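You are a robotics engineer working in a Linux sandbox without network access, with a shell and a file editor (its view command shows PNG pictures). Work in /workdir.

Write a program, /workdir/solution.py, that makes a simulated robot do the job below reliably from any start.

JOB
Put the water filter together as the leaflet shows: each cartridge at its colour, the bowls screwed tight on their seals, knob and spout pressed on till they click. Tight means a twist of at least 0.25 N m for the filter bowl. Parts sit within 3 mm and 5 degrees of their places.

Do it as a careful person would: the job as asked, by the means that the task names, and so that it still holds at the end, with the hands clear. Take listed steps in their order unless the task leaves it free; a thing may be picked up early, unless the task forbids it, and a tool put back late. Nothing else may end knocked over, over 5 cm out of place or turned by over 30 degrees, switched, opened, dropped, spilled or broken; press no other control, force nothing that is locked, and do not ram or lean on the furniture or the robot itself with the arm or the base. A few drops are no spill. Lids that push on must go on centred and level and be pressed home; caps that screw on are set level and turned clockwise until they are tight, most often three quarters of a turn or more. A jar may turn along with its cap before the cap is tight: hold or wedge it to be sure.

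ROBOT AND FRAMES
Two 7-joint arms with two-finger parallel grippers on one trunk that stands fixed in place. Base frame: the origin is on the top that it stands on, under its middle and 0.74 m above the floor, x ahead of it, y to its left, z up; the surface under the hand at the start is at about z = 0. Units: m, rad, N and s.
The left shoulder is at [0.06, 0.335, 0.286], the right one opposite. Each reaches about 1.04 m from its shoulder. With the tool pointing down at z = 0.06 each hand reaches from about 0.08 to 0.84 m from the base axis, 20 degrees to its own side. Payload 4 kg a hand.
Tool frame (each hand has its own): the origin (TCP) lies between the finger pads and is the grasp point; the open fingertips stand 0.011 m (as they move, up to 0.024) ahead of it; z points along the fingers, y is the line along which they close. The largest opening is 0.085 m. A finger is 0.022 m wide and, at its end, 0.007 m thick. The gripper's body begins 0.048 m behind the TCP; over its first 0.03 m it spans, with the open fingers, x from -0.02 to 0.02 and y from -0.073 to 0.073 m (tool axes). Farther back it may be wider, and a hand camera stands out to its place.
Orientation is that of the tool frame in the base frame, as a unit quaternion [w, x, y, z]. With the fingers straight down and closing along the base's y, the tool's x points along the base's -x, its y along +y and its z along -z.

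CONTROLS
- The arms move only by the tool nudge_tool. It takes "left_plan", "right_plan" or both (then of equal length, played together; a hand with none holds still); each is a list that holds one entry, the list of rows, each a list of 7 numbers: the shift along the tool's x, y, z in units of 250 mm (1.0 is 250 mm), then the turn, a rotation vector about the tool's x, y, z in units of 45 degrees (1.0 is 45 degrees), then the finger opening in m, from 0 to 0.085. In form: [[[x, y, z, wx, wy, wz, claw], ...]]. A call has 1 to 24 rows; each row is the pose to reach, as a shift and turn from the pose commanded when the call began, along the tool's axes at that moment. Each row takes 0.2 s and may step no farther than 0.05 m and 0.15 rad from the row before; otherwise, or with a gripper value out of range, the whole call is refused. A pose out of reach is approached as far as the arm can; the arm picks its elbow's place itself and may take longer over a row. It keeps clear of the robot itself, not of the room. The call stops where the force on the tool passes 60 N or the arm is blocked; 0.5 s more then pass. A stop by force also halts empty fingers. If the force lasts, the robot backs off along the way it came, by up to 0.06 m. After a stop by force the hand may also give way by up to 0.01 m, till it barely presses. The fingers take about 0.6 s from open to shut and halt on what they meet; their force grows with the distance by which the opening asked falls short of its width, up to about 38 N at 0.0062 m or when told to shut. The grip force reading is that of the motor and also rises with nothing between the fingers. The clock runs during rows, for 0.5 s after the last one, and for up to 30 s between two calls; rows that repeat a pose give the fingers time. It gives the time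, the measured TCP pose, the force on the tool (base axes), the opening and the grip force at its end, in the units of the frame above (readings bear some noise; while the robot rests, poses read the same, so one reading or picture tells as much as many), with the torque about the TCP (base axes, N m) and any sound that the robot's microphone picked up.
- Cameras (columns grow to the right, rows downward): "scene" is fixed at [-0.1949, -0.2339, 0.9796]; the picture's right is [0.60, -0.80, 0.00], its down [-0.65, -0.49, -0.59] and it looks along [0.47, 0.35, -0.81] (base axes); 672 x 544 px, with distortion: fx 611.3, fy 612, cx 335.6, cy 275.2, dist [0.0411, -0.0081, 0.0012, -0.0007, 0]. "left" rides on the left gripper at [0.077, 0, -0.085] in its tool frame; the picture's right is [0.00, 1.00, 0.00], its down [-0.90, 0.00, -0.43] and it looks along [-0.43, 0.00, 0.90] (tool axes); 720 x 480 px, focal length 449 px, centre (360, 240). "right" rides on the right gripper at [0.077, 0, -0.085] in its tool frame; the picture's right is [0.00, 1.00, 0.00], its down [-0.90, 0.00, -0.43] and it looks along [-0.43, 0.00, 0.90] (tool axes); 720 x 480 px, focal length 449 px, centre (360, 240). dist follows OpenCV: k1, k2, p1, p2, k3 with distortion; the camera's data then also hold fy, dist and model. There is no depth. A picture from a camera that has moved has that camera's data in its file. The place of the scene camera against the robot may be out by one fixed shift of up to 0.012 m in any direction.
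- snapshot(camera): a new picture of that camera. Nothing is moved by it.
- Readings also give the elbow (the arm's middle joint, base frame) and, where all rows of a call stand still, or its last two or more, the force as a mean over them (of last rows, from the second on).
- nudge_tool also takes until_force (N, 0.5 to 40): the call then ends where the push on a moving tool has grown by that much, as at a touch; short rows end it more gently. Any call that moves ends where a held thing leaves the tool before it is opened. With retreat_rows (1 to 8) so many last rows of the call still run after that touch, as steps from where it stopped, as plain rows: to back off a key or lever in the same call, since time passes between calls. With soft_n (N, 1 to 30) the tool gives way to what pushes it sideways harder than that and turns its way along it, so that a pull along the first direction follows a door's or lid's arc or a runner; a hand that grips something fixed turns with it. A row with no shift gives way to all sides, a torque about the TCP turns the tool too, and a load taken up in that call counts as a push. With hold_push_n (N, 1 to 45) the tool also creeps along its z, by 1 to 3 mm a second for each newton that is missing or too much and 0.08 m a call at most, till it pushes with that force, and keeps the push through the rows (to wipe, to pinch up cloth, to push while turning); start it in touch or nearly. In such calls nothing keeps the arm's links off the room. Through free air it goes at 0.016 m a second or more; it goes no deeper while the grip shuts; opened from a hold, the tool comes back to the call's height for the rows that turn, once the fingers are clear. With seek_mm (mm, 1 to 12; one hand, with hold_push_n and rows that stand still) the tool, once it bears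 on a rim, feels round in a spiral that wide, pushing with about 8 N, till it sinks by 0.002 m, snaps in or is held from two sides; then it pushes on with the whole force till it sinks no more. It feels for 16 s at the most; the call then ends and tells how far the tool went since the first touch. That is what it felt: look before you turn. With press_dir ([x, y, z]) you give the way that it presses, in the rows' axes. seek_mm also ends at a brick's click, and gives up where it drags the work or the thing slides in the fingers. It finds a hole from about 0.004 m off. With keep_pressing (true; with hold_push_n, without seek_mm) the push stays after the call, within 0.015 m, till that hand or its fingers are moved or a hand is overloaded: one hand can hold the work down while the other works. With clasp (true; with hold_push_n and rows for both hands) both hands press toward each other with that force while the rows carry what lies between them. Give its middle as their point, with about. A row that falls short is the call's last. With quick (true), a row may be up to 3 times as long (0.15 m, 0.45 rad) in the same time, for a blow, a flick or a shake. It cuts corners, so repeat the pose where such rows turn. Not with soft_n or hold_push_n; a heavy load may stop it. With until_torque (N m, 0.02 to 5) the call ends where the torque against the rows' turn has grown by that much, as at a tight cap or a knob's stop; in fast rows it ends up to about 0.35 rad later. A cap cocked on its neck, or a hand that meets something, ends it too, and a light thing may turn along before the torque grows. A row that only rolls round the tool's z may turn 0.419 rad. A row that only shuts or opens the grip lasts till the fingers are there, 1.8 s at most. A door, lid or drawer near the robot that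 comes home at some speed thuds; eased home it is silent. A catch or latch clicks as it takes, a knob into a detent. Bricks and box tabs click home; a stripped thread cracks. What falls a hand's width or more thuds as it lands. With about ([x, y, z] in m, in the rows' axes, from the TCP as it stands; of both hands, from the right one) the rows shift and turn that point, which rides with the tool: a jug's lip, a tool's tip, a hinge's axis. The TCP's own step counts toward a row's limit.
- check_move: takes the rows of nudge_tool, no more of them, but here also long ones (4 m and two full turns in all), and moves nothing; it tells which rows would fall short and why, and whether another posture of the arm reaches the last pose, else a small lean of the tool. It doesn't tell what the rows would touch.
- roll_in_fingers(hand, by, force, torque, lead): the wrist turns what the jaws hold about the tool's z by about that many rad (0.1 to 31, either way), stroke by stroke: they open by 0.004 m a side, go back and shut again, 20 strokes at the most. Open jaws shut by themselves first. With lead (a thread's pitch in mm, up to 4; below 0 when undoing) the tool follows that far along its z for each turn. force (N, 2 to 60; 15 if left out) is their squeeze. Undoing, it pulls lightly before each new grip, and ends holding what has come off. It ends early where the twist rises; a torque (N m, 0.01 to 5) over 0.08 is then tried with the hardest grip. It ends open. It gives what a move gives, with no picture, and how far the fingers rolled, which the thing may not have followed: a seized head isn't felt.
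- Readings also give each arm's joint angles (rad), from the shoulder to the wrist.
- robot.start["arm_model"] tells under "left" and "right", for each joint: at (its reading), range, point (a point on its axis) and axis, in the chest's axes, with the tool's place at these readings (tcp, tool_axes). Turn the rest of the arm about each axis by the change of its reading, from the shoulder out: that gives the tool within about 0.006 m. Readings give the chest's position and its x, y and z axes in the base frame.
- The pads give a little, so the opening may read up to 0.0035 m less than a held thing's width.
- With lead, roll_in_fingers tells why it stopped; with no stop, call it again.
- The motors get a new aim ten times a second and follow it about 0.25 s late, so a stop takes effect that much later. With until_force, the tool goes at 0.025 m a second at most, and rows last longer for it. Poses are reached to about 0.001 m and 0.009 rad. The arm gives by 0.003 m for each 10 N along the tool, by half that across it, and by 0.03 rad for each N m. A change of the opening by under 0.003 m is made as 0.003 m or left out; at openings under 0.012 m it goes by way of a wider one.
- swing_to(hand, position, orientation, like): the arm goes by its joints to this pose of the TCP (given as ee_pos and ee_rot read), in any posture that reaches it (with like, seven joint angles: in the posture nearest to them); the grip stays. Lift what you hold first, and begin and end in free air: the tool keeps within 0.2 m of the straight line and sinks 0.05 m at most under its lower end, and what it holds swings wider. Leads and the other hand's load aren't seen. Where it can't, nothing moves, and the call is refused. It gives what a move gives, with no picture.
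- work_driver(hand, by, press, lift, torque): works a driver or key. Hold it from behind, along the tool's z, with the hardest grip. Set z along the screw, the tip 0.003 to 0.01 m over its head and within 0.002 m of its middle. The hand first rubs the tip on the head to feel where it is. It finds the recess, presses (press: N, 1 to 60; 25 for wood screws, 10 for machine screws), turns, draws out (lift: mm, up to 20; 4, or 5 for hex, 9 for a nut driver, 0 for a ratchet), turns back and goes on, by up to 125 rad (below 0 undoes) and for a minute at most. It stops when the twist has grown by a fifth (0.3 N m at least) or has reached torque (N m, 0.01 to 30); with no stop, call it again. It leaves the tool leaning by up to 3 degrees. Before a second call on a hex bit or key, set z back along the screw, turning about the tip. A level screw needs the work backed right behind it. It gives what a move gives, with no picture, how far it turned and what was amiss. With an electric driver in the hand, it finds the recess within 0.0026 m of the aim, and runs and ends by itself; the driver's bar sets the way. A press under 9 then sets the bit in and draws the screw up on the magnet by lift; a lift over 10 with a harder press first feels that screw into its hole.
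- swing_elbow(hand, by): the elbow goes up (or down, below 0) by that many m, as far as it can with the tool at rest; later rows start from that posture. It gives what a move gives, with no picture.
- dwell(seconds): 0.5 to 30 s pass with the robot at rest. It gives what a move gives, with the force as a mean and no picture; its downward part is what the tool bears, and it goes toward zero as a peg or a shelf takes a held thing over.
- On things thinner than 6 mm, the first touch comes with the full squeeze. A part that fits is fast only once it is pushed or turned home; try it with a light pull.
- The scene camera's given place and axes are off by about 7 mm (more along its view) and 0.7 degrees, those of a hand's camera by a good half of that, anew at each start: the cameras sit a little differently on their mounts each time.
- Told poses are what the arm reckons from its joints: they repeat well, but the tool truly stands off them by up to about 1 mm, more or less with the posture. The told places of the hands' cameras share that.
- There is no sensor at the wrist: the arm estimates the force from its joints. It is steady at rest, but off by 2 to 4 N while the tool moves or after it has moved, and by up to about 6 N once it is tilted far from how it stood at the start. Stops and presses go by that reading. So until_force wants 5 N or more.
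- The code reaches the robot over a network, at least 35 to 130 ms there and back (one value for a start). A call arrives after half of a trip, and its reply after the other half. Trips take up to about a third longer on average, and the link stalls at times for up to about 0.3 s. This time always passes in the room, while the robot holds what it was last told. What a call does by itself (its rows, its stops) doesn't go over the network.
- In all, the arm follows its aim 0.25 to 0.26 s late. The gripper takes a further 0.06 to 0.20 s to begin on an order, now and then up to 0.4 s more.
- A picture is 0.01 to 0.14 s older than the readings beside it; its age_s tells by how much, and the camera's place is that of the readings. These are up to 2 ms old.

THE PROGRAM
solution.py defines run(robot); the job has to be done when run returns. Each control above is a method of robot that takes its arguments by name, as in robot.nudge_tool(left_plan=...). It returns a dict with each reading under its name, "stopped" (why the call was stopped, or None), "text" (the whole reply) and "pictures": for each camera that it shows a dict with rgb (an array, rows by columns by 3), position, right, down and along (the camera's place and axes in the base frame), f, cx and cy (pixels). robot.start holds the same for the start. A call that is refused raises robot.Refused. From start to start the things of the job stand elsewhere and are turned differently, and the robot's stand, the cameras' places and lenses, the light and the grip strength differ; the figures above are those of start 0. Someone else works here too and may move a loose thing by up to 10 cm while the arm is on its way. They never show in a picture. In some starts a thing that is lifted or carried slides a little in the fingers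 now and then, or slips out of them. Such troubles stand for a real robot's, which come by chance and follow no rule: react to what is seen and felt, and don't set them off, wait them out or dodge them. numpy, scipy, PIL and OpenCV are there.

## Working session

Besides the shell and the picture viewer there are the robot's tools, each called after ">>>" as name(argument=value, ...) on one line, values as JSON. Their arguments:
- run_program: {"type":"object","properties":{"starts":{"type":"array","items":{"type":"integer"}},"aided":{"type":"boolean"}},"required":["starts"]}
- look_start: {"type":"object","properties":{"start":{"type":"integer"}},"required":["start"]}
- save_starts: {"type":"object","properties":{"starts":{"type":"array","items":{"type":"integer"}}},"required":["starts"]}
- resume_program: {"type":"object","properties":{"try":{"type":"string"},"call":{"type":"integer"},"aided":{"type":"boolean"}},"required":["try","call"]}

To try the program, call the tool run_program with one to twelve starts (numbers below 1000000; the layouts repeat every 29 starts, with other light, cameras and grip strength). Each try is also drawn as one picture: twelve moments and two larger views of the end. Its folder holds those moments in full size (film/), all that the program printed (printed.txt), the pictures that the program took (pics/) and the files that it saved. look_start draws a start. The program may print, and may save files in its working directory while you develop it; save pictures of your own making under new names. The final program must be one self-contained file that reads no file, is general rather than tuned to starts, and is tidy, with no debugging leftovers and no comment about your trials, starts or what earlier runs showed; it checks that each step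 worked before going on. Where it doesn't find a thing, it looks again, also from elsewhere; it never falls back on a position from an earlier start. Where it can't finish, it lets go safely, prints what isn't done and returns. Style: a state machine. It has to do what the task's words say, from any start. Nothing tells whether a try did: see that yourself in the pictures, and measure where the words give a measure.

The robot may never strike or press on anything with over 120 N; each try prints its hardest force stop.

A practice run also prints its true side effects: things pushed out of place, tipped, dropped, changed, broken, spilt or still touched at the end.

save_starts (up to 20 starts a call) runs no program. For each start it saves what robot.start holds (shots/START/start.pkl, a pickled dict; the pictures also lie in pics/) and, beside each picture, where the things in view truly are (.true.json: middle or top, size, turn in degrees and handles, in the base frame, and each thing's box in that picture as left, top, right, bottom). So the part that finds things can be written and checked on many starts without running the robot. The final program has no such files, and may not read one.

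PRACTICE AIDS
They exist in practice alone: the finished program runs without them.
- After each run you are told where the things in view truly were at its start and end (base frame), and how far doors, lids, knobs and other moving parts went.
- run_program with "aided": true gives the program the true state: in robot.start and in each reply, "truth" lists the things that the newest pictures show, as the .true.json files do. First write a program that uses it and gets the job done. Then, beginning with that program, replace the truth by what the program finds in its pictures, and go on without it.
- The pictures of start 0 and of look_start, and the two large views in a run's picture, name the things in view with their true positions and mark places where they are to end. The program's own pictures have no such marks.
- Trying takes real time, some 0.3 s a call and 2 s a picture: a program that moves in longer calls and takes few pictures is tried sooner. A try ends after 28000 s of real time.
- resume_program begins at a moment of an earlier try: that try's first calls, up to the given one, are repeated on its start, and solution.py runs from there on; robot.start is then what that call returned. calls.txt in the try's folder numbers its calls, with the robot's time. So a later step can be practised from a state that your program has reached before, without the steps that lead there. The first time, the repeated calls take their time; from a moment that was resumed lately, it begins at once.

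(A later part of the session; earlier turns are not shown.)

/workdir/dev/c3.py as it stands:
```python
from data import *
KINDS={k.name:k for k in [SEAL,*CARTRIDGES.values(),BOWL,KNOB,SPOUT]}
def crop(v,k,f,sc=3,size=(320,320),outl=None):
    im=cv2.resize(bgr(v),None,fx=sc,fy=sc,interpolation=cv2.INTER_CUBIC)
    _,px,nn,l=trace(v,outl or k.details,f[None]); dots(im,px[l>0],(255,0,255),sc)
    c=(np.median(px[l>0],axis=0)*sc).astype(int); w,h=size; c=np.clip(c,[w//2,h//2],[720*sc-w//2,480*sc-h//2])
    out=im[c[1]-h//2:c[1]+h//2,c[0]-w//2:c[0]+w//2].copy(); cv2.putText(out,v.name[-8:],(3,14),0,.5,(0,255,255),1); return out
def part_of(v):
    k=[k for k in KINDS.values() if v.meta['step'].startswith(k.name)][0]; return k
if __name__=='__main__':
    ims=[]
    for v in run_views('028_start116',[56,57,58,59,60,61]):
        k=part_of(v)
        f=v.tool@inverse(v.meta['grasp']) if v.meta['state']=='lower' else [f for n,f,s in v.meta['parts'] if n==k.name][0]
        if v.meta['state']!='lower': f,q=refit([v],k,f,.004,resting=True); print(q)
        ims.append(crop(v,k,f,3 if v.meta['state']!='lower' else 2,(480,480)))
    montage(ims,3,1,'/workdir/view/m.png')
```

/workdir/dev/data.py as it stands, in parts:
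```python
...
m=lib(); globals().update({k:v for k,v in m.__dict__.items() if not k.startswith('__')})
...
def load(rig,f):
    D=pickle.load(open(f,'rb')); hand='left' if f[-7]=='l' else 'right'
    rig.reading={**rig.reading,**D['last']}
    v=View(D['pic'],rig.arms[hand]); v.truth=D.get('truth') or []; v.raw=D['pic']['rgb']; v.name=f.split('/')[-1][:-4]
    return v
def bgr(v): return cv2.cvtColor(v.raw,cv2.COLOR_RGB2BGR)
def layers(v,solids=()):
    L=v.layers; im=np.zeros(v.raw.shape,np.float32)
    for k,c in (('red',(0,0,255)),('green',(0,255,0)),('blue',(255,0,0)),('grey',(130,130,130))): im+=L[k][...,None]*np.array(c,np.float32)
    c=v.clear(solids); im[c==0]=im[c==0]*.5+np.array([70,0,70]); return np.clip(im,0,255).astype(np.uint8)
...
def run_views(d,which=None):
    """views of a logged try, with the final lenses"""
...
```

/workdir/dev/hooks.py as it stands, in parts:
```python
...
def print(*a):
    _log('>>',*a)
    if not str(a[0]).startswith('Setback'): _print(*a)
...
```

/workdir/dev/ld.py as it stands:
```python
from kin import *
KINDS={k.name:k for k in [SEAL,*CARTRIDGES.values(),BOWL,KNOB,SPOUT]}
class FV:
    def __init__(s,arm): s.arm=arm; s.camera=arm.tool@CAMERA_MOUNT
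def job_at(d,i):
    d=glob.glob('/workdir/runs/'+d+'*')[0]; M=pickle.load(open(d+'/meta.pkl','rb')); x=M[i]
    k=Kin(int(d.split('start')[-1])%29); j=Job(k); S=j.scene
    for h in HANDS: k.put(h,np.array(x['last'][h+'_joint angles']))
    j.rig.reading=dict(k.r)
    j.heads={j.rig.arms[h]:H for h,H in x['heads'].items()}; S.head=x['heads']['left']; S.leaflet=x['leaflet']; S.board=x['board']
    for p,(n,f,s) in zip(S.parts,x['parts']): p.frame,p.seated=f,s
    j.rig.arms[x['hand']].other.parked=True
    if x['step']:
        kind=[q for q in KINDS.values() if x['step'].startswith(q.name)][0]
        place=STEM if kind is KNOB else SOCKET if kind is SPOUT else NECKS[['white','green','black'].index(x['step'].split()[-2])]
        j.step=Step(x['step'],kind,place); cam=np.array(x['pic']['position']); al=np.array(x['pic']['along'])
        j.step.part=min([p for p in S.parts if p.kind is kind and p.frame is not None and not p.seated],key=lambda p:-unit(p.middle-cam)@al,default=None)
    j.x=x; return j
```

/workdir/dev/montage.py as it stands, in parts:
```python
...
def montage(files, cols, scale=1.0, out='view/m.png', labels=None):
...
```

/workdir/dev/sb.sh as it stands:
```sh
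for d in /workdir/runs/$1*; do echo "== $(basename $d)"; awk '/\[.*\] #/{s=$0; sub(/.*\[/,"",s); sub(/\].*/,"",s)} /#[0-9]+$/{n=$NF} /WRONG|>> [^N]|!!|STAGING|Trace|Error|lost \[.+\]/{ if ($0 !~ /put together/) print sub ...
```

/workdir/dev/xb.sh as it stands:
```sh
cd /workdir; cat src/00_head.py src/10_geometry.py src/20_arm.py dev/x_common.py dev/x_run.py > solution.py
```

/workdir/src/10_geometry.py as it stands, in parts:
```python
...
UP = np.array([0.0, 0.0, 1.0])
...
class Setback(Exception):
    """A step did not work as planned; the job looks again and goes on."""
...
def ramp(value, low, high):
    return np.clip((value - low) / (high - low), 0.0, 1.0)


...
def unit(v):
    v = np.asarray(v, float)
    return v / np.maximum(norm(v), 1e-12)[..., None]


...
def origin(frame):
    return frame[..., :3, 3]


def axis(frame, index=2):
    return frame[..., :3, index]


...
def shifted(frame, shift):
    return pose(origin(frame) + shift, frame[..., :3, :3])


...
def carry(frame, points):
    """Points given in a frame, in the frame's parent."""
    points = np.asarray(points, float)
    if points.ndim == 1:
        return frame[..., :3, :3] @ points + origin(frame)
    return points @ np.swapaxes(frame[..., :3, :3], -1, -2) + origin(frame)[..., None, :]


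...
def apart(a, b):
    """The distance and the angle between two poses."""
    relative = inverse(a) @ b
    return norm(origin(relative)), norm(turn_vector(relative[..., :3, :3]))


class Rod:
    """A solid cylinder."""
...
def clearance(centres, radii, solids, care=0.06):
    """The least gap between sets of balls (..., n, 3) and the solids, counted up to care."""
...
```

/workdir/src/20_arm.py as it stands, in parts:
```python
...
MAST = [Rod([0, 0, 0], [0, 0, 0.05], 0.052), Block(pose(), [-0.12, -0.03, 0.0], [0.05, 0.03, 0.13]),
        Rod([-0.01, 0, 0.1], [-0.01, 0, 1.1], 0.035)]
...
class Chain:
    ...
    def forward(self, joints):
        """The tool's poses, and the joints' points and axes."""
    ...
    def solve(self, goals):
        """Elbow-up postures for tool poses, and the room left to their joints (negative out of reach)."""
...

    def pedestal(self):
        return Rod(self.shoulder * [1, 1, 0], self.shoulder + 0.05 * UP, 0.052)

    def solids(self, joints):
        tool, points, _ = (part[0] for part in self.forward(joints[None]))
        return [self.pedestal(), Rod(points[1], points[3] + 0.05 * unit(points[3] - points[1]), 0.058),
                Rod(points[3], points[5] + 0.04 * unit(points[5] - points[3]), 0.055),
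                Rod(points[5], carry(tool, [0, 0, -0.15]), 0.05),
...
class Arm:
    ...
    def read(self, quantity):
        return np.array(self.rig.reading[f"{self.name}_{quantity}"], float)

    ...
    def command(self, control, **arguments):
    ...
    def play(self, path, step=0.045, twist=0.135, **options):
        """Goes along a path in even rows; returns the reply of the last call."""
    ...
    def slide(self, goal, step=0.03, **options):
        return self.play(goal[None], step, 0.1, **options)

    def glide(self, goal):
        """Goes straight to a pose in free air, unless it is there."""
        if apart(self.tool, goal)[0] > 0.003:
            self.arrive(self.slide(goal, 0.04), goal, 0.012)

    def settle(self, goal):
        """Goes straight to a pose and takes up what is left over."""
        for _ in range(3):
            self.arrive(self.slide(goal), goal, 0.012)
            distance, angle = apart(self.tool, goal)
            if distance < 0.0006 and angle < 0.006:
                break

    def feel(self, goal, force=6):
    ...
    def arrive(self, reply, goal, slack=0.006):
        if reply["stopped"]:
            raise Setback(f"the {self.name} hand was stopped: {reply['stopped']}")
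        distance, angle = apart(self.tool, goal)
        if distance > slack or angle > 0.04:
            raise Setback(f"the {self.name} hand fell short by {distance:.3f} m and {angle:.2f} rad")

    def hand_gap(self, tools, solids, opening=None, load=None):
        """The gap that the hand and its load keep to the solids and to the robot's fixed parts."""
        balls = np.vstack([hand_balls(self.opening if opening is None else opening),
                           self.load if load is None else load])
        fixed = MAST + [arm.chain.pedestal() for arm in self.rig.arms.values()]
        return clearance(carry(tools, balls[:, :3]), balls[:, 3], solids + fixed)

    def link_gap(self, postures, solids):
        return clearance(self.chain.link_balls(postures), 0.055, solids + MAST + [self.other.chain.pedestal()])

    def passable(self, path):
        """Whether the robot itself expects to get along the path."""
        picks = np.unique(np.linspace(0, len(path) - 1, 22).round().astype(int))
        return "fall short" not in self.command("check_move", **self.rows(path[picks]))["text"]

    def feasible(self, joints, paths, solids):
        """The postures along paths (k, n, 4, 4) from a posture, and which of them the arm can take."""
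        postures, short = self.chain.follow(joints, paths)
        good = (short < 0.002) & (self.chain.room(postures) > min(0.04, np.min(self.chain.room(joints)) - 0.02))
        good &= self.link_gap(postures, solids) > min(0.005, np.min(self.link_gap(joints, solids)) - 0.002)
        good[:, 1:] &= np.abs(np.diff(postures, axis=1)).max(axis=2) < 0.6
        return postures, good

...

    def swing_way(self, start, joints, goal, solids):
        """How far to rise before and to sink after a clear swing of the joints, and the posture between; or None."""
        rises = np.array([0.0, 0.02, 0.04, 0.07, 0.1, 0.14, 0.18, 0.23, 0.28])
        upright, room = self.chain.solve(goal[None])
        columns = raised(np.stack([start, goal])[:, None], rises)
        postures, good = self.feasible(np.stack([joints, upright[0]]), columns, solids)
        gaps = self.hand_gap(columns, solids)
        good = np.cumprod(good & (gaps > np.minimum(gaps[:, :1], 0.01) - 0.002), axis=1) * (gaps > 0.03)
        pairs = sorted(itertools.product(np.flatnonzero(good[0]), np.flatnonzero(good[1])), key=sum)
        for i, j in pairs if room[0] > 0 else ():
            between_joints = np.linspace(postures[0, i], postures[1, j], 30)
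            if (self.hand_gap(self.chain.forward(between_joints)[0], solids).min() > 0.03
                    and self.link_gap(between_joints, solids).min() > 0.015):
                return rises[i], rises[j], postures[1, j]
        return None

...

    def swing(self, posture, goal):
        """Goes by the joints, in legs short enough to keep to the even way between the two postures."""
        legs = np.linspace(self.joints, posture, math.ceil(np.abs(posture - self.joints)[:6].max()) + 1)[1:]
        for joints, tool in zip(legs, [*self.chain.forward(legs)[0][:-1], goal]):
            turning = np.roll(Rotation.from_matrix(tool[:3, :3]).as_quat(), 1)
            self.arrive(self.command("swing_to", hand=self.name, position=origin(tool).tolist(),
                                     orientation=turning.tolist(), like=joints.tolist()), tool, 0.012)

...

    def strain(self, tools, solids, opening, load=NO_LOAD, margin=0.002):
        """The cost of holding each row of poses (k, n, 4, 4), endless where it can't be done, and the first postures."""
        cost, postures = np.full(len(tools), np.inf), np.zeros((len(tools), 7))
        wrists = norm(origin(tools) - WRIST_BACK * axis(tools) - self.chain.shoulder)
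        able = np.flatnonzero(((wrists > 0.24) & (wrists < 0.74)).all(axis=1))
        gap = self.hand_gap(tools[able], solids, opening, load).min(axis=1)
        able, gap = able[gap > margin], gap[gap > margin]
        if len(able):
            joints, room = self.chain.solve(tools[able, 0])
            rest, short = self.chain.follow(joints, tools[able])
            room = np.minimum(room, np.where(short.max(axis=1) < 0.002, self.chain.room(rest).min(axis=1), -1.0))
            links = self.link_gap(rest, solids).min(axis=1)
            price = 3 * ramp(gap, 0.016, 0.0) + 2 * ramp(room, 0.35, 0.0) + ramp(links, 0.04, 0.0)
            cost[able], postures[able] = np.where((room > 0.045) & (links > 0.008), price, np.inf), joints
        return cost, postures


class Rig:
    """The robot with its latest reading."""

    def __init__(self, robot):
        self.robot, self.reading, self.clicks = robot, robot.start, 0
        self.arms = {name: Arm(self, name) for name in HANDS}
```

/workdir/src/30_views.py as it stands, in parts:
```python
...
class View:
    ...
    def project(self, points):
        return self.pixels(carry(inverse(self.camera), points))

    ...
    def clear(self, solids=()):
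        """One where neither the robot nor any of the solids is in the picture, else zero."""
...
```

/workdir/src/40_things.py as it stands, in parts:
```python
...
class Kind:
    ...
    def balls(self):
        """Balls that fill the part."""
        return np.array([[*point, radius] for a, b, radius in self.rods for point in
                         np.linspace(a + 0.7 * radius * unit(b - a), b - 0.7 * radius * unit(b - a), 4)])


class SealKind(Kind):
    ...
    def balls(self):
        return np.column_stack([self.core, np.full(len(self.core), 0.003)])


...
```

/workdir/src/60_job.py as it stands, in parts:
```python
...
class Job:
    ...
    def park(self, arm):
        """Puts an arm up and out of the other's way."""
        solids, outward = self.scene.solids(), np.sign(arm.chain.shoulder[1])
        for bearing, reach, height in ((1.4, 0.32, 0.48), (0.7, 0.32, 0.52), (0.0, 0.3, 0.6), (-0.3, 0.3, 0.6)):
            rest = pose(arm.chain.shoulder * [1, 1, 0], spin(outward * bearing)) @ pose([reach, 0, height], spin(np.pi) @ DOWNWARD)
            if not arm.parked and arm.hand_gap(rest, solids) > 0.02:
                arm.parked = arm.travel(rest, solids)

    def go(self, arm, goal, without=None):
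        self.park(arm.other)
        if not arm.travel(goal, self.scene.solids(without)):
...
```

```bash
cd /workdir/dev && cat > q3.py <<'E'
import glob,pickle,numpy as np,sys
for a in sys.argv[2:]:
    d,ii=a.split(':'); M=pickle.load(open(glob.glob('/workdir/runs/'+d+'*')[0]+'/meta.pkl','rb'))
    for i in map(int,ii.split(',')):
        x=M[i]; print(d[-3:],i,x['state'],[(t['name'].split()[-1],t['centre'],t['yaw'],t['tilt']) for t in x['truth'] if any(w in t['name'] for w in sys.argv[1].split(','))])
E
python q3.py board,spout 031_start147:88,90,91,92,93 030_start116:56,58,59,60 031_start156:82,84,85,86,88,94 031_start145:84,85,86 031_start154:79,80,81; grep -n "" ../runs/031_start147/calls.txt | tail -32 | cut -c1-200; cat ../runs/031_start147/printed.txt | tail -5 | cut -c1-600
```

```text
147 88 examine [('spout', [0.196, 0.021, 0.086], -9.0, 2), ('board', [0.22, 0.171, 0.016], -99.0, 0)]
147 90 pick [('spout', [0.196, 0.021, 0.086], -9.0, 2), ('board', [0.22, 0.171, 0.016], -99.0, 0)]
147 91 lower [('spout', [0.386, 0.013, 0.152], -85.0, 3), ('board', [0.269, 0.149, 0.016], -83.0, 0)]
147 92 lower [('spout', [0.388, 0.014, 0.155], -89.0, 3), ('board', [0.269, 0.149, 0.016], -83.0, 0)]
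147 93 check [('spout', [0.385, 0.015, 0.111], -90.0, 0), ('board', [0.269, 0.149, 0.016], -83.0, 0)]
116 56 examine [('spout', [0.257, 0.055, 0.086], 3.0, 2), ('board', [0.249, 0.208, 0.016], -87.0, 0)]
116 58 pick [('spout', [0.257, 0.055, 0.086], 3.0, 2), ('board', [0.249, 0.208, 0.016], -87.0, 0)]
116 59 lower [('spout', [0.384, 0.064, 0.151], -85.0, 3), ('board', [0.287, 0.194, 0.016], -91.0, 0)]
116 60 lower [('spout', [0.391, 0.062, 0.16], -86.0, 1), ('board', [0.287, 0.194, 0.016], -91.0, 0)]
156 82 examine [('spout', [0.209, 0.034, 0.086], 0.0, 2), ('board', [0.209, 0.186, 0.016], -90.0, 0)]
156 84 pick [('spout', [0.209, 0.034, 0.086], 0.0, 2), ('board', [0.209, 0.186, 0.016], -90.0, 0)]
156 85 lower [('spout', [0.337, -0.034, 0.136], -90.0, 5), ('board', [0.209, 0.185, 0.016], -90.0, 0)]
156 86 lower [('spout', [0.332, -0.035, 0.141], -90.0, 1), ('board', [0.209, 0.185, 0.016], -90.0, 0)]
156 88 search [('spout', [0.116, -0.068, 0.008], 165.0, 93), ('board', [0.209, 0.185, 0.016], -90.0, 0)]
156 94 examine [('spout', [0.337, -0.049, 0.111], -63.0, 1)]
145 84 pick [('spout', [0.255, 0.057, 0.086], 3.0, 2), ('board', [0.247, 0.209, 0.016], -87.0, 0)]
145 85 lower [('spout', [0.388, 0.067, 0.154], -92.0, 2), ('board', [0.247, 0.209, 0.016], -87.0, 0)]
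145 86 check [('spout', [0.385, 0.065, 0.111], -90.0, 0), ('board', [0.247, 0.209, 0.016], -87.0, 0)]
154 79 pick [('spout', [0.256, 0.012, 0.086], 0.0, 2), ('board', [0.255, 0.164, 0.016], -90.0, 0)]
154 80 lower [('spout', [0.386, -0.033, 0.152], -93.0, 1), ('board', [0.255, 0.164, 0.016], -90.0, 0)]
154 81 check [('spout', [0.385, -0.035, 0.111], -90.0, 0), ('board', [0.255, 0.164, 0.016], -90.0, 0)]
572:572 1158.3 s nudge_tool
573:573 1161.4 s nudge_tool
574:574 1162.5 s nudge_tool
575:575 1163.9 s nudge_tool
576:576 1164.0 s check_move
577:577 1167.5 s nudge_tool
578:578 1167.6 s snapshot
579:579 1168.9 s nudge_tool
580:580 1169.6 s nudge_tool
581:581 1170.4 s nudge_tool
582:582 1172.3 s nudge_tool
583:583 1173.8 s nudge_tool
584:584 1174.5 s nudge_tool
585:585 1175.4 s nudge_tool
586:586 1175.5 s snapshot
587:587 1176.2 s nudge_tool
588:588 1177.0 s nudge_tool
589:589 1177.8 s nudge_tool
590:590 1180.1 s nudge_tool
591:591 1181.6 s nudge_tool
592:592 1183.2 s nudge_tool
593:593 1184.7 s nudge_tool
594:594 1186.3 s nudge_tool
595:595 1187.8 s nudge_tool
596:596 1189.3 s nudge_tool
597:597 1190.9 s nudge_tool
598:598 1192.1 s nudge_tool
599:599 1192.3 s check_move
600:600 1194.0 s nudge_tool
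601:601 1194.1 s snapshot
602:602 1194.2 s check_move
603:603 1199.3 s nudge_tool
The water filter is put together.
setbacks 1
```

```bash
cd /workdir/dev && sh sb.sh 031 | cut -c1-190; sh sb.sh 030_start122; python q3.py board,seal,spout 030_start122:16,18,20,21,22,23
```

```text
== 031_start145
  44.2    lost ['bowl']  { #3}
 703.8    left hold [0.0, 0.0, 30.0] tilt -130 STAGING [343.0, 547.0, 28.0] cpu 1.8  {bowl at the green neck #66}
== 031_start146
== 031_start147
  42.4    lost ['bowl']  { #3}
 559.3    WRONG END  {bowl at the white neck #61}
 570.1 >> Setback in bring: the left hand has no clear way.  {bowl at the white neck #64}
 722.0    left hold [0.0, 0.0, 60.0] tilt -90 STAGING [342.0, 495.0, 28.0] cpu 0.5  {bowl at the green neck #71}
== 031_start148
  45.8    lost ['bowl']  { #3}
 199.0    lost ['bowl']  { #7}
== 031_start149
 191.9 >> Setback in bring: the part slipped out of the left hand.  {seal at the white neck #21}
 439.3 >> Setback in pick: the green cartridge is not where it was.  {green cartridge at the green neck #51}
 480.7 >> Setback in lower: the green cartridge does not go down into its place.  {green cartridge at the green neck #55}
 566.5 >> Setback in lower: the black cartridge does not go down into its place.  {black cartridge at the black neck #67}
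 924.0    WRONG END  {bowl at the black neck #84}
== 031_start150
  45.4    lost ['bowl']  { #3}
 354.9 >> Setback in loosen: no hand can get at the seal.  {seal at the black neck #40}
 361.0 >> Setback in loosen: no hand can get at the seal.  {seal at the black neck #42}
 367.2 >> Setback in loosen: no hand can get at the seal.  {seal at the black neck #44}
 373.4 >> Setback in loosen: no hand can get at the seal.  {seal at the black neck #46}
== 031_start151
 257.2 >> Setback in plan: no hand can bring the seal to its place.  {seal at the green neck #28}
 350.5   !!  None reach  {seal at the black neck #35}
 431.2 >> Setback in pick: the white cartridge is not where it was.  {white cartridge at the white neck #43}
 542.5    WRONG END  {bowl at the white neck #59}
 896.0    WRONG END  {bowl at the black neck #67}
 925.2 >> Setback in bring: the right hand fell short by 0.016 m and 0.02 rad.  {bowl at the black neck #70}
 927.2   !!  stopped in row 2 (left hand): the arm was blocked (hand on the other arm); the commanded pose is now the measured one   {bowl at the black neck #70}
1216.1 >> Setback in examine: the two pictures of the knob don't agree.  {knob #75}
1218.1 >> Setback in examine: no camera can be brought to see the place.  {knob #77}
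1228.7 >> Setback in examine: no camera can be brought to see the place.  {knob #77}
1239.1 >> Setback in examine: no camera can be brought to see the place.  {knob #77}
== 031_start152
  48.4    lost ['bowl', 'bowl', 'knob']  { #3}
 226.8 >> Setback in plan: no hand can bring the seal to its place.  {seal at the white neck #28}
 234.7 >> Setback in plan: no hand can bring the seal to its place.  {seal at the white neck #30}
 242.7 >> Setback in plan: no hand can bring the seal to its place.  {seal at the white neck #32}
 250.6 >> Setback in plan: no hand can bring the seal to its place.  {seal at the white neck #34}
== 031_start153
 660.2    WRONG END  {bowl at the green neck #58}
 660.2    left hold [0.0, 0.0, 85.0] tilt 75 STAGING [314.0, 401.0, 0.0] cpu 0.8  {bowl at the green neck #60}
 660.2 >> Setback in pick: the left hand has no clear way.  {bowl at the green neck #60}
 668.5    WRONG END  {bowl at the green neck #60}
 668.5    left hold [0.0, 0.0, 85.0] tilt 75 STAGING [314.0, 401.0, 0.0] cpu 0.8  {bowl at the green neck #62}
 668.5 >> Setback in pick: the left hand has no clear way.  {bowl at the green neck #62}
 676.9    WRONG END  {bowl at the green neck #62}
 676.9    left hold [0.0, 0.0, 85.0] tilt 75 STAGING [314.0, 401.0, 0.0] cpu 0.8  {bowl at the green neck #64}
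 676.9 >> Setback in pick: the left hand has no clear way.  {bowl at the green neck #64}
 685.0    left hold [0.0, 0.0, 30.0] tilt -130 STAGING [341.0, 447.0, 29.0] cpu 0.6  {bowl at the green neck #66}
== 031_start154
  49.0    lost ['white cartridge']  { #3}
 682.6    left hold [0.0, 0.0, 60.0] tilt -90 STAGING [460.0, 447.0, 29.0] cpu 0.6  {bowl at the green neck #62}
== 031_start155
 131.0 >> Setback in loosen: the right hand has no clear way.  {seal at the white neck #17}
 143.5 >> Setback in loosen: the right hand has no clear way.  {seal at the white neck #19}
 155.9 >> Setback in loosen: the right hand has no clear way.  {seal at the white neck #21}
 168.4 >> Setback in loosen: the right hand has no clear way.  {seal at the white neck #23}
== 031_start156
  53.8    lost ['black cartridge']  { #3}
 586.9 >> Setback in bring: the left hand fell short by 0.013 m and 0.02 rad.  {black cartridge at the black neck #59}
 780.1    WRONG END  {bowl at the green neck #69}
1152.5 >> Setback in lower: the spout does not go down into its place.  {spout #85}
1230.4 >> Setback in lower: the spout did not click.  {spout #97}
1238.7 >> Setback in check: the spout does not sit right.  {spout #98}
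== 030_start122
  44.6    lost ['seal', 'bowl']  { #3}
 189.7 >> Setback in lower: the spout does not go down into its place.  {spout #20}
 191.5 >> Setback in recover: the right hand fell short by 0.005 m and 0.05 rad.  {spout #23}
 688.2    lost ['spout']  {spout #23}
122 16 look_closer [('seal', [0.19, 0.288, 0.023], -85.0, 0), ('seal', [0.197, 0.208, 0.023], -85.0, 0), ('seal', [0.205, 0.128, 0.023], -85.0, 0), ('spout', [0.215, 0.024, 0.086], 5.0, 2), ('board', [0.2, 0.176, 0.016], -85.0, 0)]
122 18 examine [('seal', [0.19, 0.288, 0.023], -85.0, 0), ('seal', [0.197, 0.208, 0.023], -85.0, 0), ('seal', [0.205, 0.128, 0.023], -85.0, 0), ('spout', [0.215, 0.024, 0.086], 5.0, 2), ('board', [0.2, 0.176, 0.016], -85.0, 0)]
122 20 lower [('seal', [0.442, 0.185, 0.075], -110.0, 3), ('seal', [0.415, 0.11, 0.079], -109.0, 3), ('seal', [0.388, 0.034, 0.083], -109.0, 3), ('spout', [0.336, -0.037, 0.152], -86.0, 1), ('board', [0.404, 0.079, 0.074], -109.0, 3)]
122 21 lower [('seal', [0.439, 0.183, 0.075], -109.0, 5), ('seal', [0.412, 0.108, 0.081], -109.0, 5), ('seal', [0.386, 0.033, 0.086], -109.0, 5), ('spout', [0.338, -0.038, 0.159], -86.0, 3), ('board', [0.401, 0.078, 0.076], -109.0, 5)]
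122 22 lower [('seal', [0.44, 0.185, 0.074], -109.0, 7), ('seal', [0.413, 0.11, 0.081], -109.0, 7), ('seal', [0.387, 0.034, 0.087], -109.0, 7), ('spout', [0.342, -0.037, 0.162], -86.0, 5), ('board', [0.402, 0.079, 0.077], -108.0, 7)]
122 23 search [('seal', [0.2, 0.064, 0.023], -68.0, 0), ('seal', [0.229, -0.011, 0.023], -69.0, 0), ('seal', [0.258, -0.085, 0.023], -69.0, 0), ('spout', [0.257, -0.155, 0.086], -85.0, 1), ('board', [0.242, -0.039, 0.016], -69.0, 0)]
```

```bash
cd /workdir/dev && cat > c10.py <<'E'
# layers, zoomed round a truth thing: c10.py name dir:i,j
from c3 import *
ims=[]
for a in sys.argv[2:]:
    d,ii=a.split(':')
    for v in run_views(d,[int(i) for i in ii.split(',')]):
        tt=[t for t in v.truth if sys.argv[1] in t['name']]
        if not tt: continue
        t=min(tt,key=lambda t:t['tilt']); c=np.clip(v.project(np.array([t['centre']]))[0].astype(int),90,[630,390]); s=np.s_[c[1]-90:c[1]+90,c[0]-90:c[0]+90]
        im=np.vstack([bgr(v)[s],layers(v)[s]]); im=cv2.resize(im,None,fx=1.4,fy=1.4); cv2.putText(im,v.name[-7:],(3,14),0,.5,(0,255,255),1); ims.append(im)
montage(ims,6,1,'/workdir/view/m.png')
E
python c10.py bowl 031_start148:1,2,4,5,6,7,8,9
```

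```text
(no output)
```

View /workdir/view/m.png

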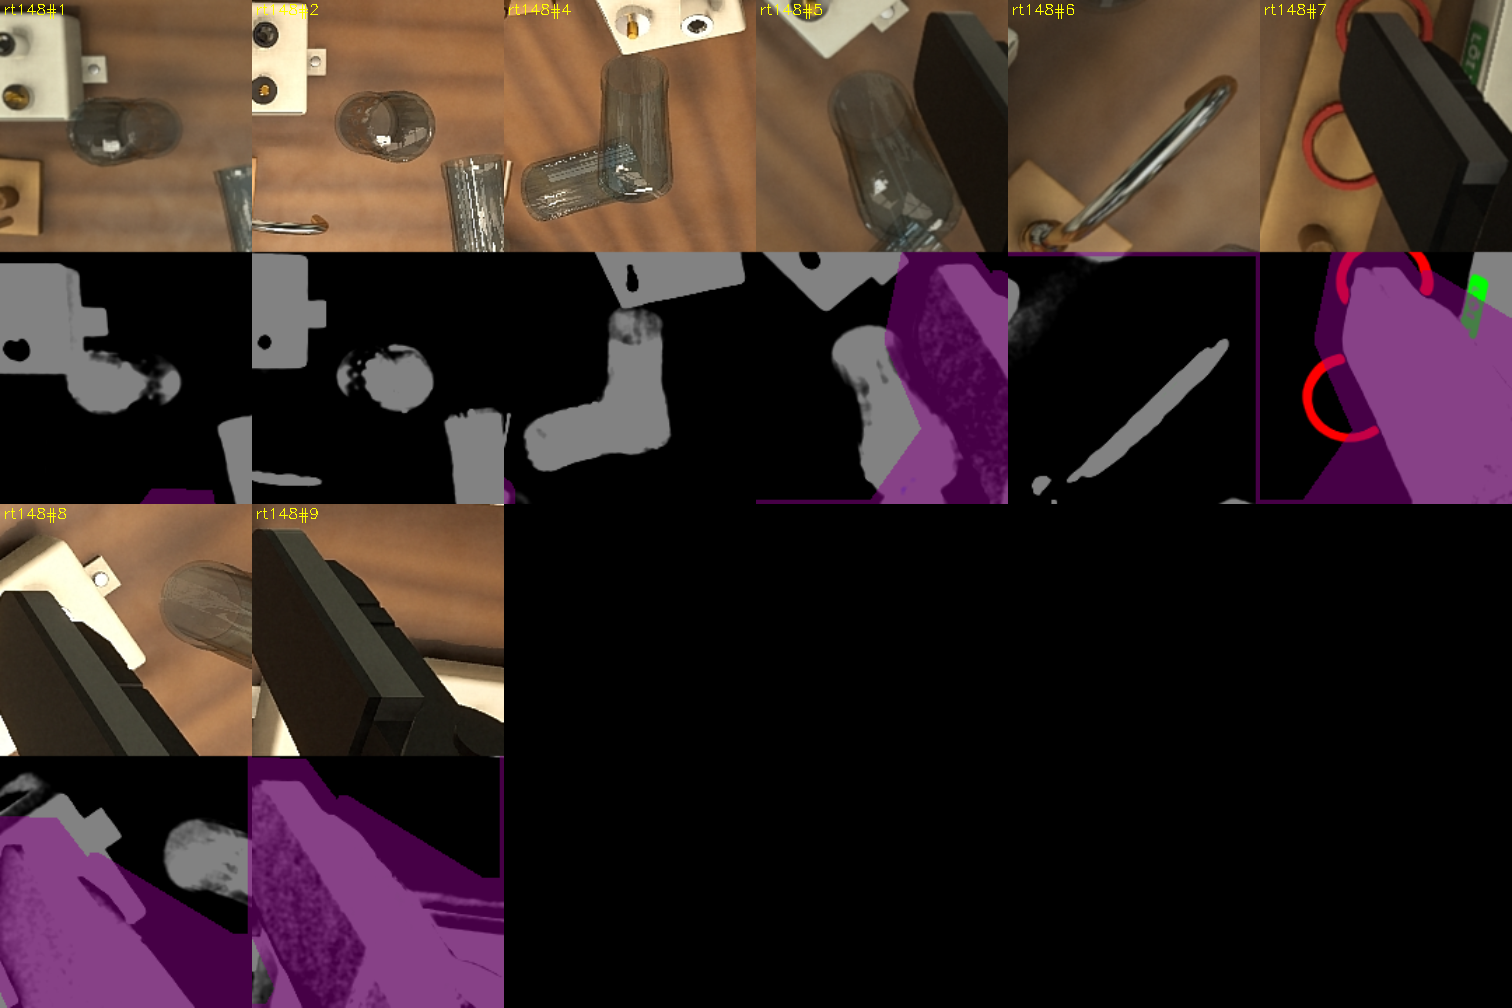

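```bash
cd /workdir/dev && cat > c11.py <<'E'
from c3 import *
ims=[]
for a in sys.argv[1:]:
    d,ii=a.split(':')
    for v in run_views(d,[int(i) for i in ii.split(',')]):
        pig=(1-v.cold)*np.exp(v.light); L=v.layers; plain=1-np.max([L[k] for k in('red','green','blue')],axis=0)
        haze=plain*ramp(v.cold,.1,.3)*ramp(pig,.75,.55)
        im=np.dstack([L['grey'],np.maximum(haze,L['grey']),np.maximum(haze,L['grey'])])*255; im[v.clear()==0]=(70,0,70)
        im=im.astype(np.uint8); cv2.putText(im,v.name[-7:],(3,18),0,.7,(0,0,255),2); ims.append(im)
montage(ims,4,.52,'/workdir/view/m.png')
E
python c11.py 031_start148:0,1,2,3,4,8 031_start145:0,1,2 031_start152:0,1,2 031_start150:1,2 031_start156:1,2
```

```text
(no output)
```

View /workdir/view/m.png

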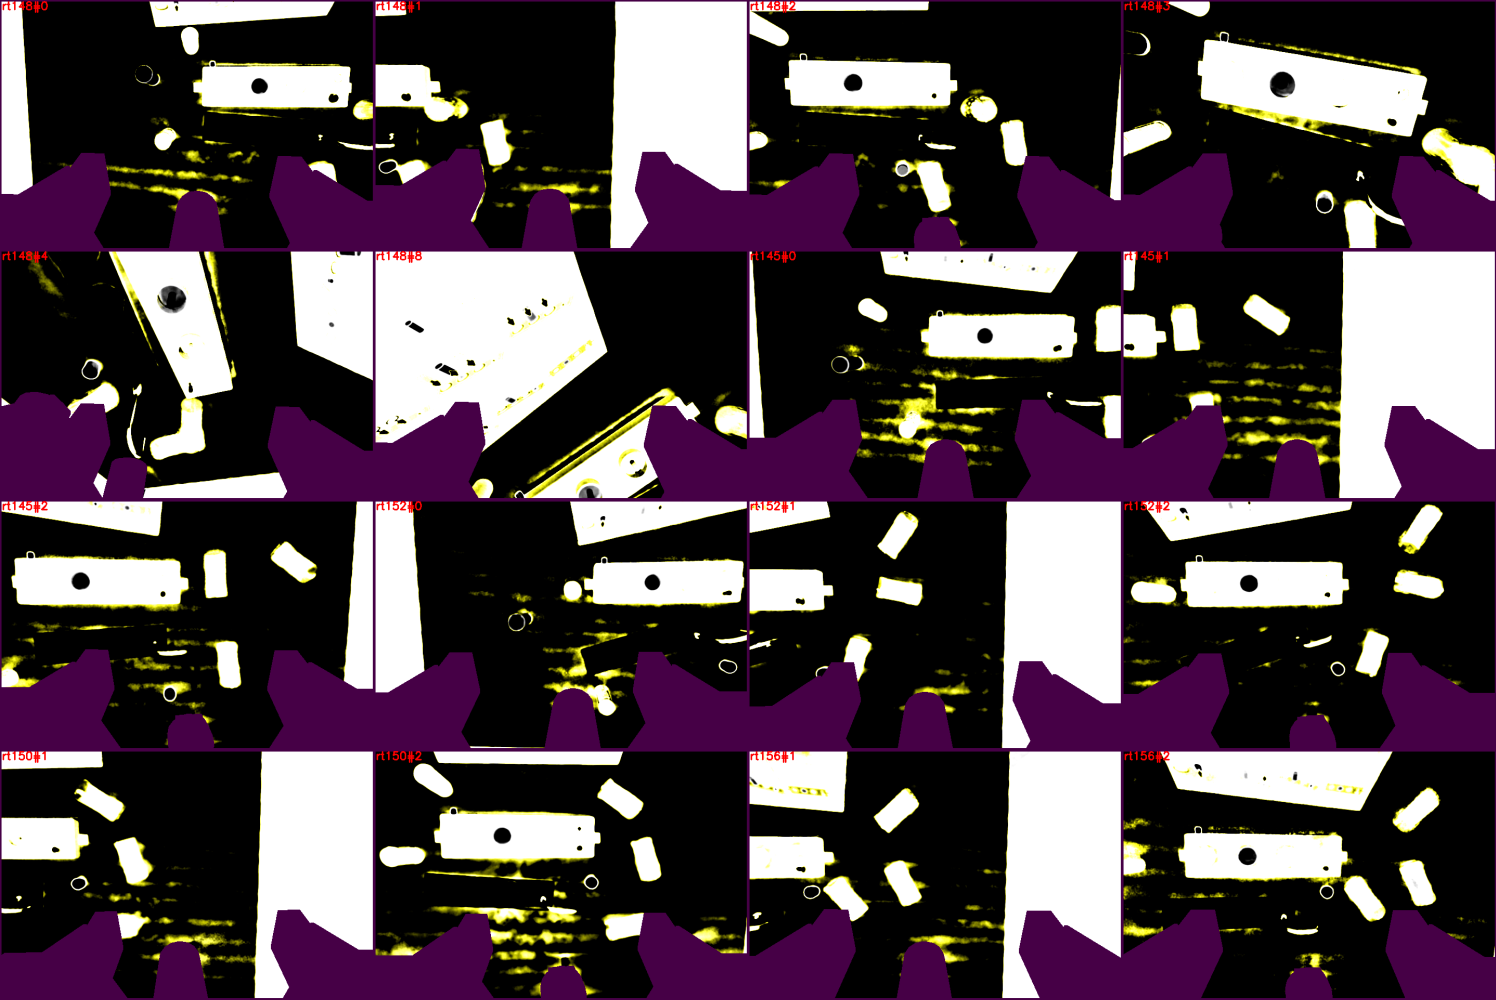

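```bash
cd /workdir && cp -r src /tmp/src_before && python - <<'E'
import re
p='src/20_arm.py'; s=open(p).read()
def rep(a,b):
    global s
    assert s.count(a)==1,(s.count(a),a); s=s.replace(a,b)
rep('''    def pedestal(self):
        return Rod(self.shoulder * [1, 1, 0], self.shoulder + 0.05 * UP, 0.052)
''','''    def pedestal(self):
        return Rod(self.shoulder * [1, 1, 0], self.shoulder + 0.05 * UP, 0.052)

    def column(self):
        """The pedestal with the upper arm standing on it."""
        return Rod(self.shoulder * [1, 1, 0], self.shoulder + 0.48 * UP, 0.062)
''')
rep('''        if apart(self.tool, goal)[0] > 0.003:
            self.arrive(self.slide(goal, 0.04), goal, 0.012)
''','''        distance, angle = apart(self.tool, goal)
        if distance > 0.003 or angle > 0.015:
            self.arrive(self.slide(goal, 0.04), goal, 0.012)
''')
rep("if distance > slack or angle > 0.04:","if distance > slack or angle > 0.03 + 3 * slack:")
rep('''    def hand_gap(self, tools, solids, opening=None, load=None):
        """The gap that the hand and its load keep to the solids and to the robot's fixed parts."""
''','''    def neighbours(self):
        """The mast, and the room that the other arm takes when it is parked."""
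        other = self.other
        return MAST + (other.chain.solids(other.joints) if other.parked else [other.chain.column()])

    def hand_gap(self, tools, solids, opening=None, load=None):
        """The gap that the hand and its load keep to the solids and to the rest of the robot."""
''')
rep('''        fixed = MAST + [arm.chain.pedestal() for arm in self.rig.arms.values()]
        return clearance(carry(tools, balls[:, :3]), balls[:, 3], solids + fixed)
''','''        return clearance(carry(tools, balls[:, :3]), balls[:, 3], solids + self.neighbours() + [self.chain.pedestal()])
''')
rep("solids + MAST + [self.other.chain.pedestal()])","solids + self.neighbours())")
a=s.index("    def swing_way("); b=s.index("    def swing(self")
s=s[:a]+'''    def exits(self, tool, joints, solids):
        """Straight ways from a pose out into free air: the poses and postures at their ends, and their costs."""
        inward = unit((self.chain.shoulder - origin(tool)) * [1, 1, 0])
        ways = unit([UP, -axis(tool), UP - 0.9 * axis(tool), UP + inward, UP - inward])
        lengths = np.array([0.0, 0.02, 0.04, 0.07, 0.1, 0.14, 0.18, 0.23, 0.28])
        tools = shifted(tool, ways[:, None] * lengths[:, None])
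        postures, good = self.feasible(joints, tools, solids)
        gaps = self.hand_gap(tools, solids)
        good = np.logical_and.accumulate(good & (gaps > min(gaps[0, 0], 0.01) - 0.002), axis=1) & (gaps > 0.03)
        good[1:, 0] = False
        return tools[good], postures[good], (lengths + 0.05 * np.arange(len(ways))[:, None])[good]

    def swing_way(self, start, joints, goal, solids):
        """A clear swing of the joints: the pose at which it begins, its postures and the pose at its end; or None."""
        upright, room = self.chain.solve(goal[None])
        outs, firsts, out_costs = self.exits(start, joints, solids)
        ins, lasts, in_costs = self.exits(goal, upright[0], solids)
        pairs, chance = np.argsort(out_costs[:, None] + in_costs, axis=None), np.random.default_rng(0)
        for number, detour in enumerate((0.0, 0.0, 0.15, 0.3, 0.3, 0.5, 0.5) if room[0] > 0 and len(pairs) else ()):
            i, j = divmod(pairs[np.sort(chance.integers(len(pairs), size=30))] if number else pairs[:20], len(ins))
            vias = (firsts[i] + lasts[j]) / 2 + detour * chance.normal(size=(len(i), 7))
            postures = np.hstack([np.linspace(a, b, 16, axis=1) for a, b in ((firsts[i], vias), (vias, lasts[j]))])
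            tools = self.chain.forward(postures.reshape(-1, 7))[0].reshape(len(i), -1, 4, 4)
            clear = (self.hand_gap(tools, solids) > 0.028) & (self.link_gap(postures, solids) > 0.012)
            for k in np.flatnonzero(clear.all(axis=1) & (self.chain.room(vias) > 0.05)):
                return outs[i[k]], [vias[k], lasts[j[k]]][not detour:], ins[j[k]]
        return None

    def has_way(self, start, goal, solids):
        """Whether the arm, standing upright at start, would get to the goal."""
        joints = self.chain.solve(start[None])[0][0]
        return bool(self.swing_way(start, joints, goal, solids) or next(self.routes(start, joints, goal, solids), None))

'''+s[b:]
a=s.index("    def swing(self"); b=s.index("    def strain(")
s=s[:a]+'''    def swing(self, posture):
        """Goes by the joints, in legs short enough to keep to the even way between the two postures."""
        legs = np.linspace(self.joints, posture, math.ceil(np.abs(posture - self.joints)[:6].max()) + 1)[1:]
        for joints, tool in zip(legs, self.chain.forward(legs)[0]):
            turning = np.roll(Rotation.from_matrix(tool[:3, :3]).as_quat(), 1)
            self.arrive(self.command("swing_to", hand=self.name, position=origin(tool).tolist(),
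                                     orientation=turning.tolist(), like=joints.tolist()), tool, 0.02)

    def travel(self, goal, solids):
        """Takes the hand to a pose through free air; False if there is no way.

        Along a path of the tool the arm drifts from its upright posture; where it would go too far, it swings instead.
        """
        solids = solids + self.other.chain.solids(self.other.joints)
        routes = list(itertools.islice(self.routes(self.tool, self.joints, goal, solids), 2))
        upright, room = (item[0] for item in self.chain.solve(goal[None]))
        for strict in (True, False):
            for path, posture in routes:
                drifted = abs(posture[2]) > 0.7 or abs(posture[4] - upright[4]) > 1.3
                cramped = self.chain.room(posture) < min(room, 0.3) - 0.08
                if not (strict and (drifted or cramped)) and self.passable(path):
                    self.parked = False
                    self.arrive(self.play(path), goal, 0.04)
                    self.glide(goal)
                    return True
            if strict and (way := self.swing_way(self.tool, self.joints, goal, solids)):
                self.parked = False
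                self.glide(way[0])
                for posture in way[1]:
                    self.swing(posture)
                self.glide(way[2])
                self.glide(goal)
                return True
        return False

'''+s[b:]
rep('''            price = 3 * ramp(gap, 0.016, 0.0) + 2 * ramp(room, 0.35, 0.0) + ramp(links, 0.04, 0.0)
''','''            price = 3 * ramp(gap, 0.016, 0.0) + 2 * ramp(room, 0.35, 0.0) + ramp(links, 0.04, 0.0)
            price += self.rig.whim * self.rig.chance.random(len(able))
''')
rep('''    """The robot with its latest reading."""
''','''    """The robot with its latest reading. Whim blurs the costs of poses, so that a second try goes another way."""
''')
rep('''        self.arms = {name''','''        self.whim, self.chance = 0.0, np.random.default_rng(0)
        self.arms = {name''')
open(p,'w').write(s)
p='src/60_job.py'; s=open(p).read()
rep('''                arm.parked = arm.travel(rest, solids)
''','''                arm.parked = arm.travel(rest, solids)
        if not arm.parked:
            raise Setback(f"the {arm.name} arm finds no way to a resting place")
''')
open(p,'w').write(s)
E
cd dev && python d1.py
```

```text
travel left True 0.42
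None
travel left True 0.11
travel right True 0.23
got there
<bound method Job.pick of <lib.Job object at 0x7fc174c96ad0>>
left [0.34067753 0.44741796 0.02859222]
travel left True 0.07
got there
[array([ 0.68,  1.17, -1.61,  1.68, -2.25, -1.69,  2.02]), array([-1.16,  0.04,  0.26,  1.27, -0.01,  1.84,  0.02])] [array([ 0.11, -0.03,  0.16]), array([ 0.11, -0.65,  0.48])]
```

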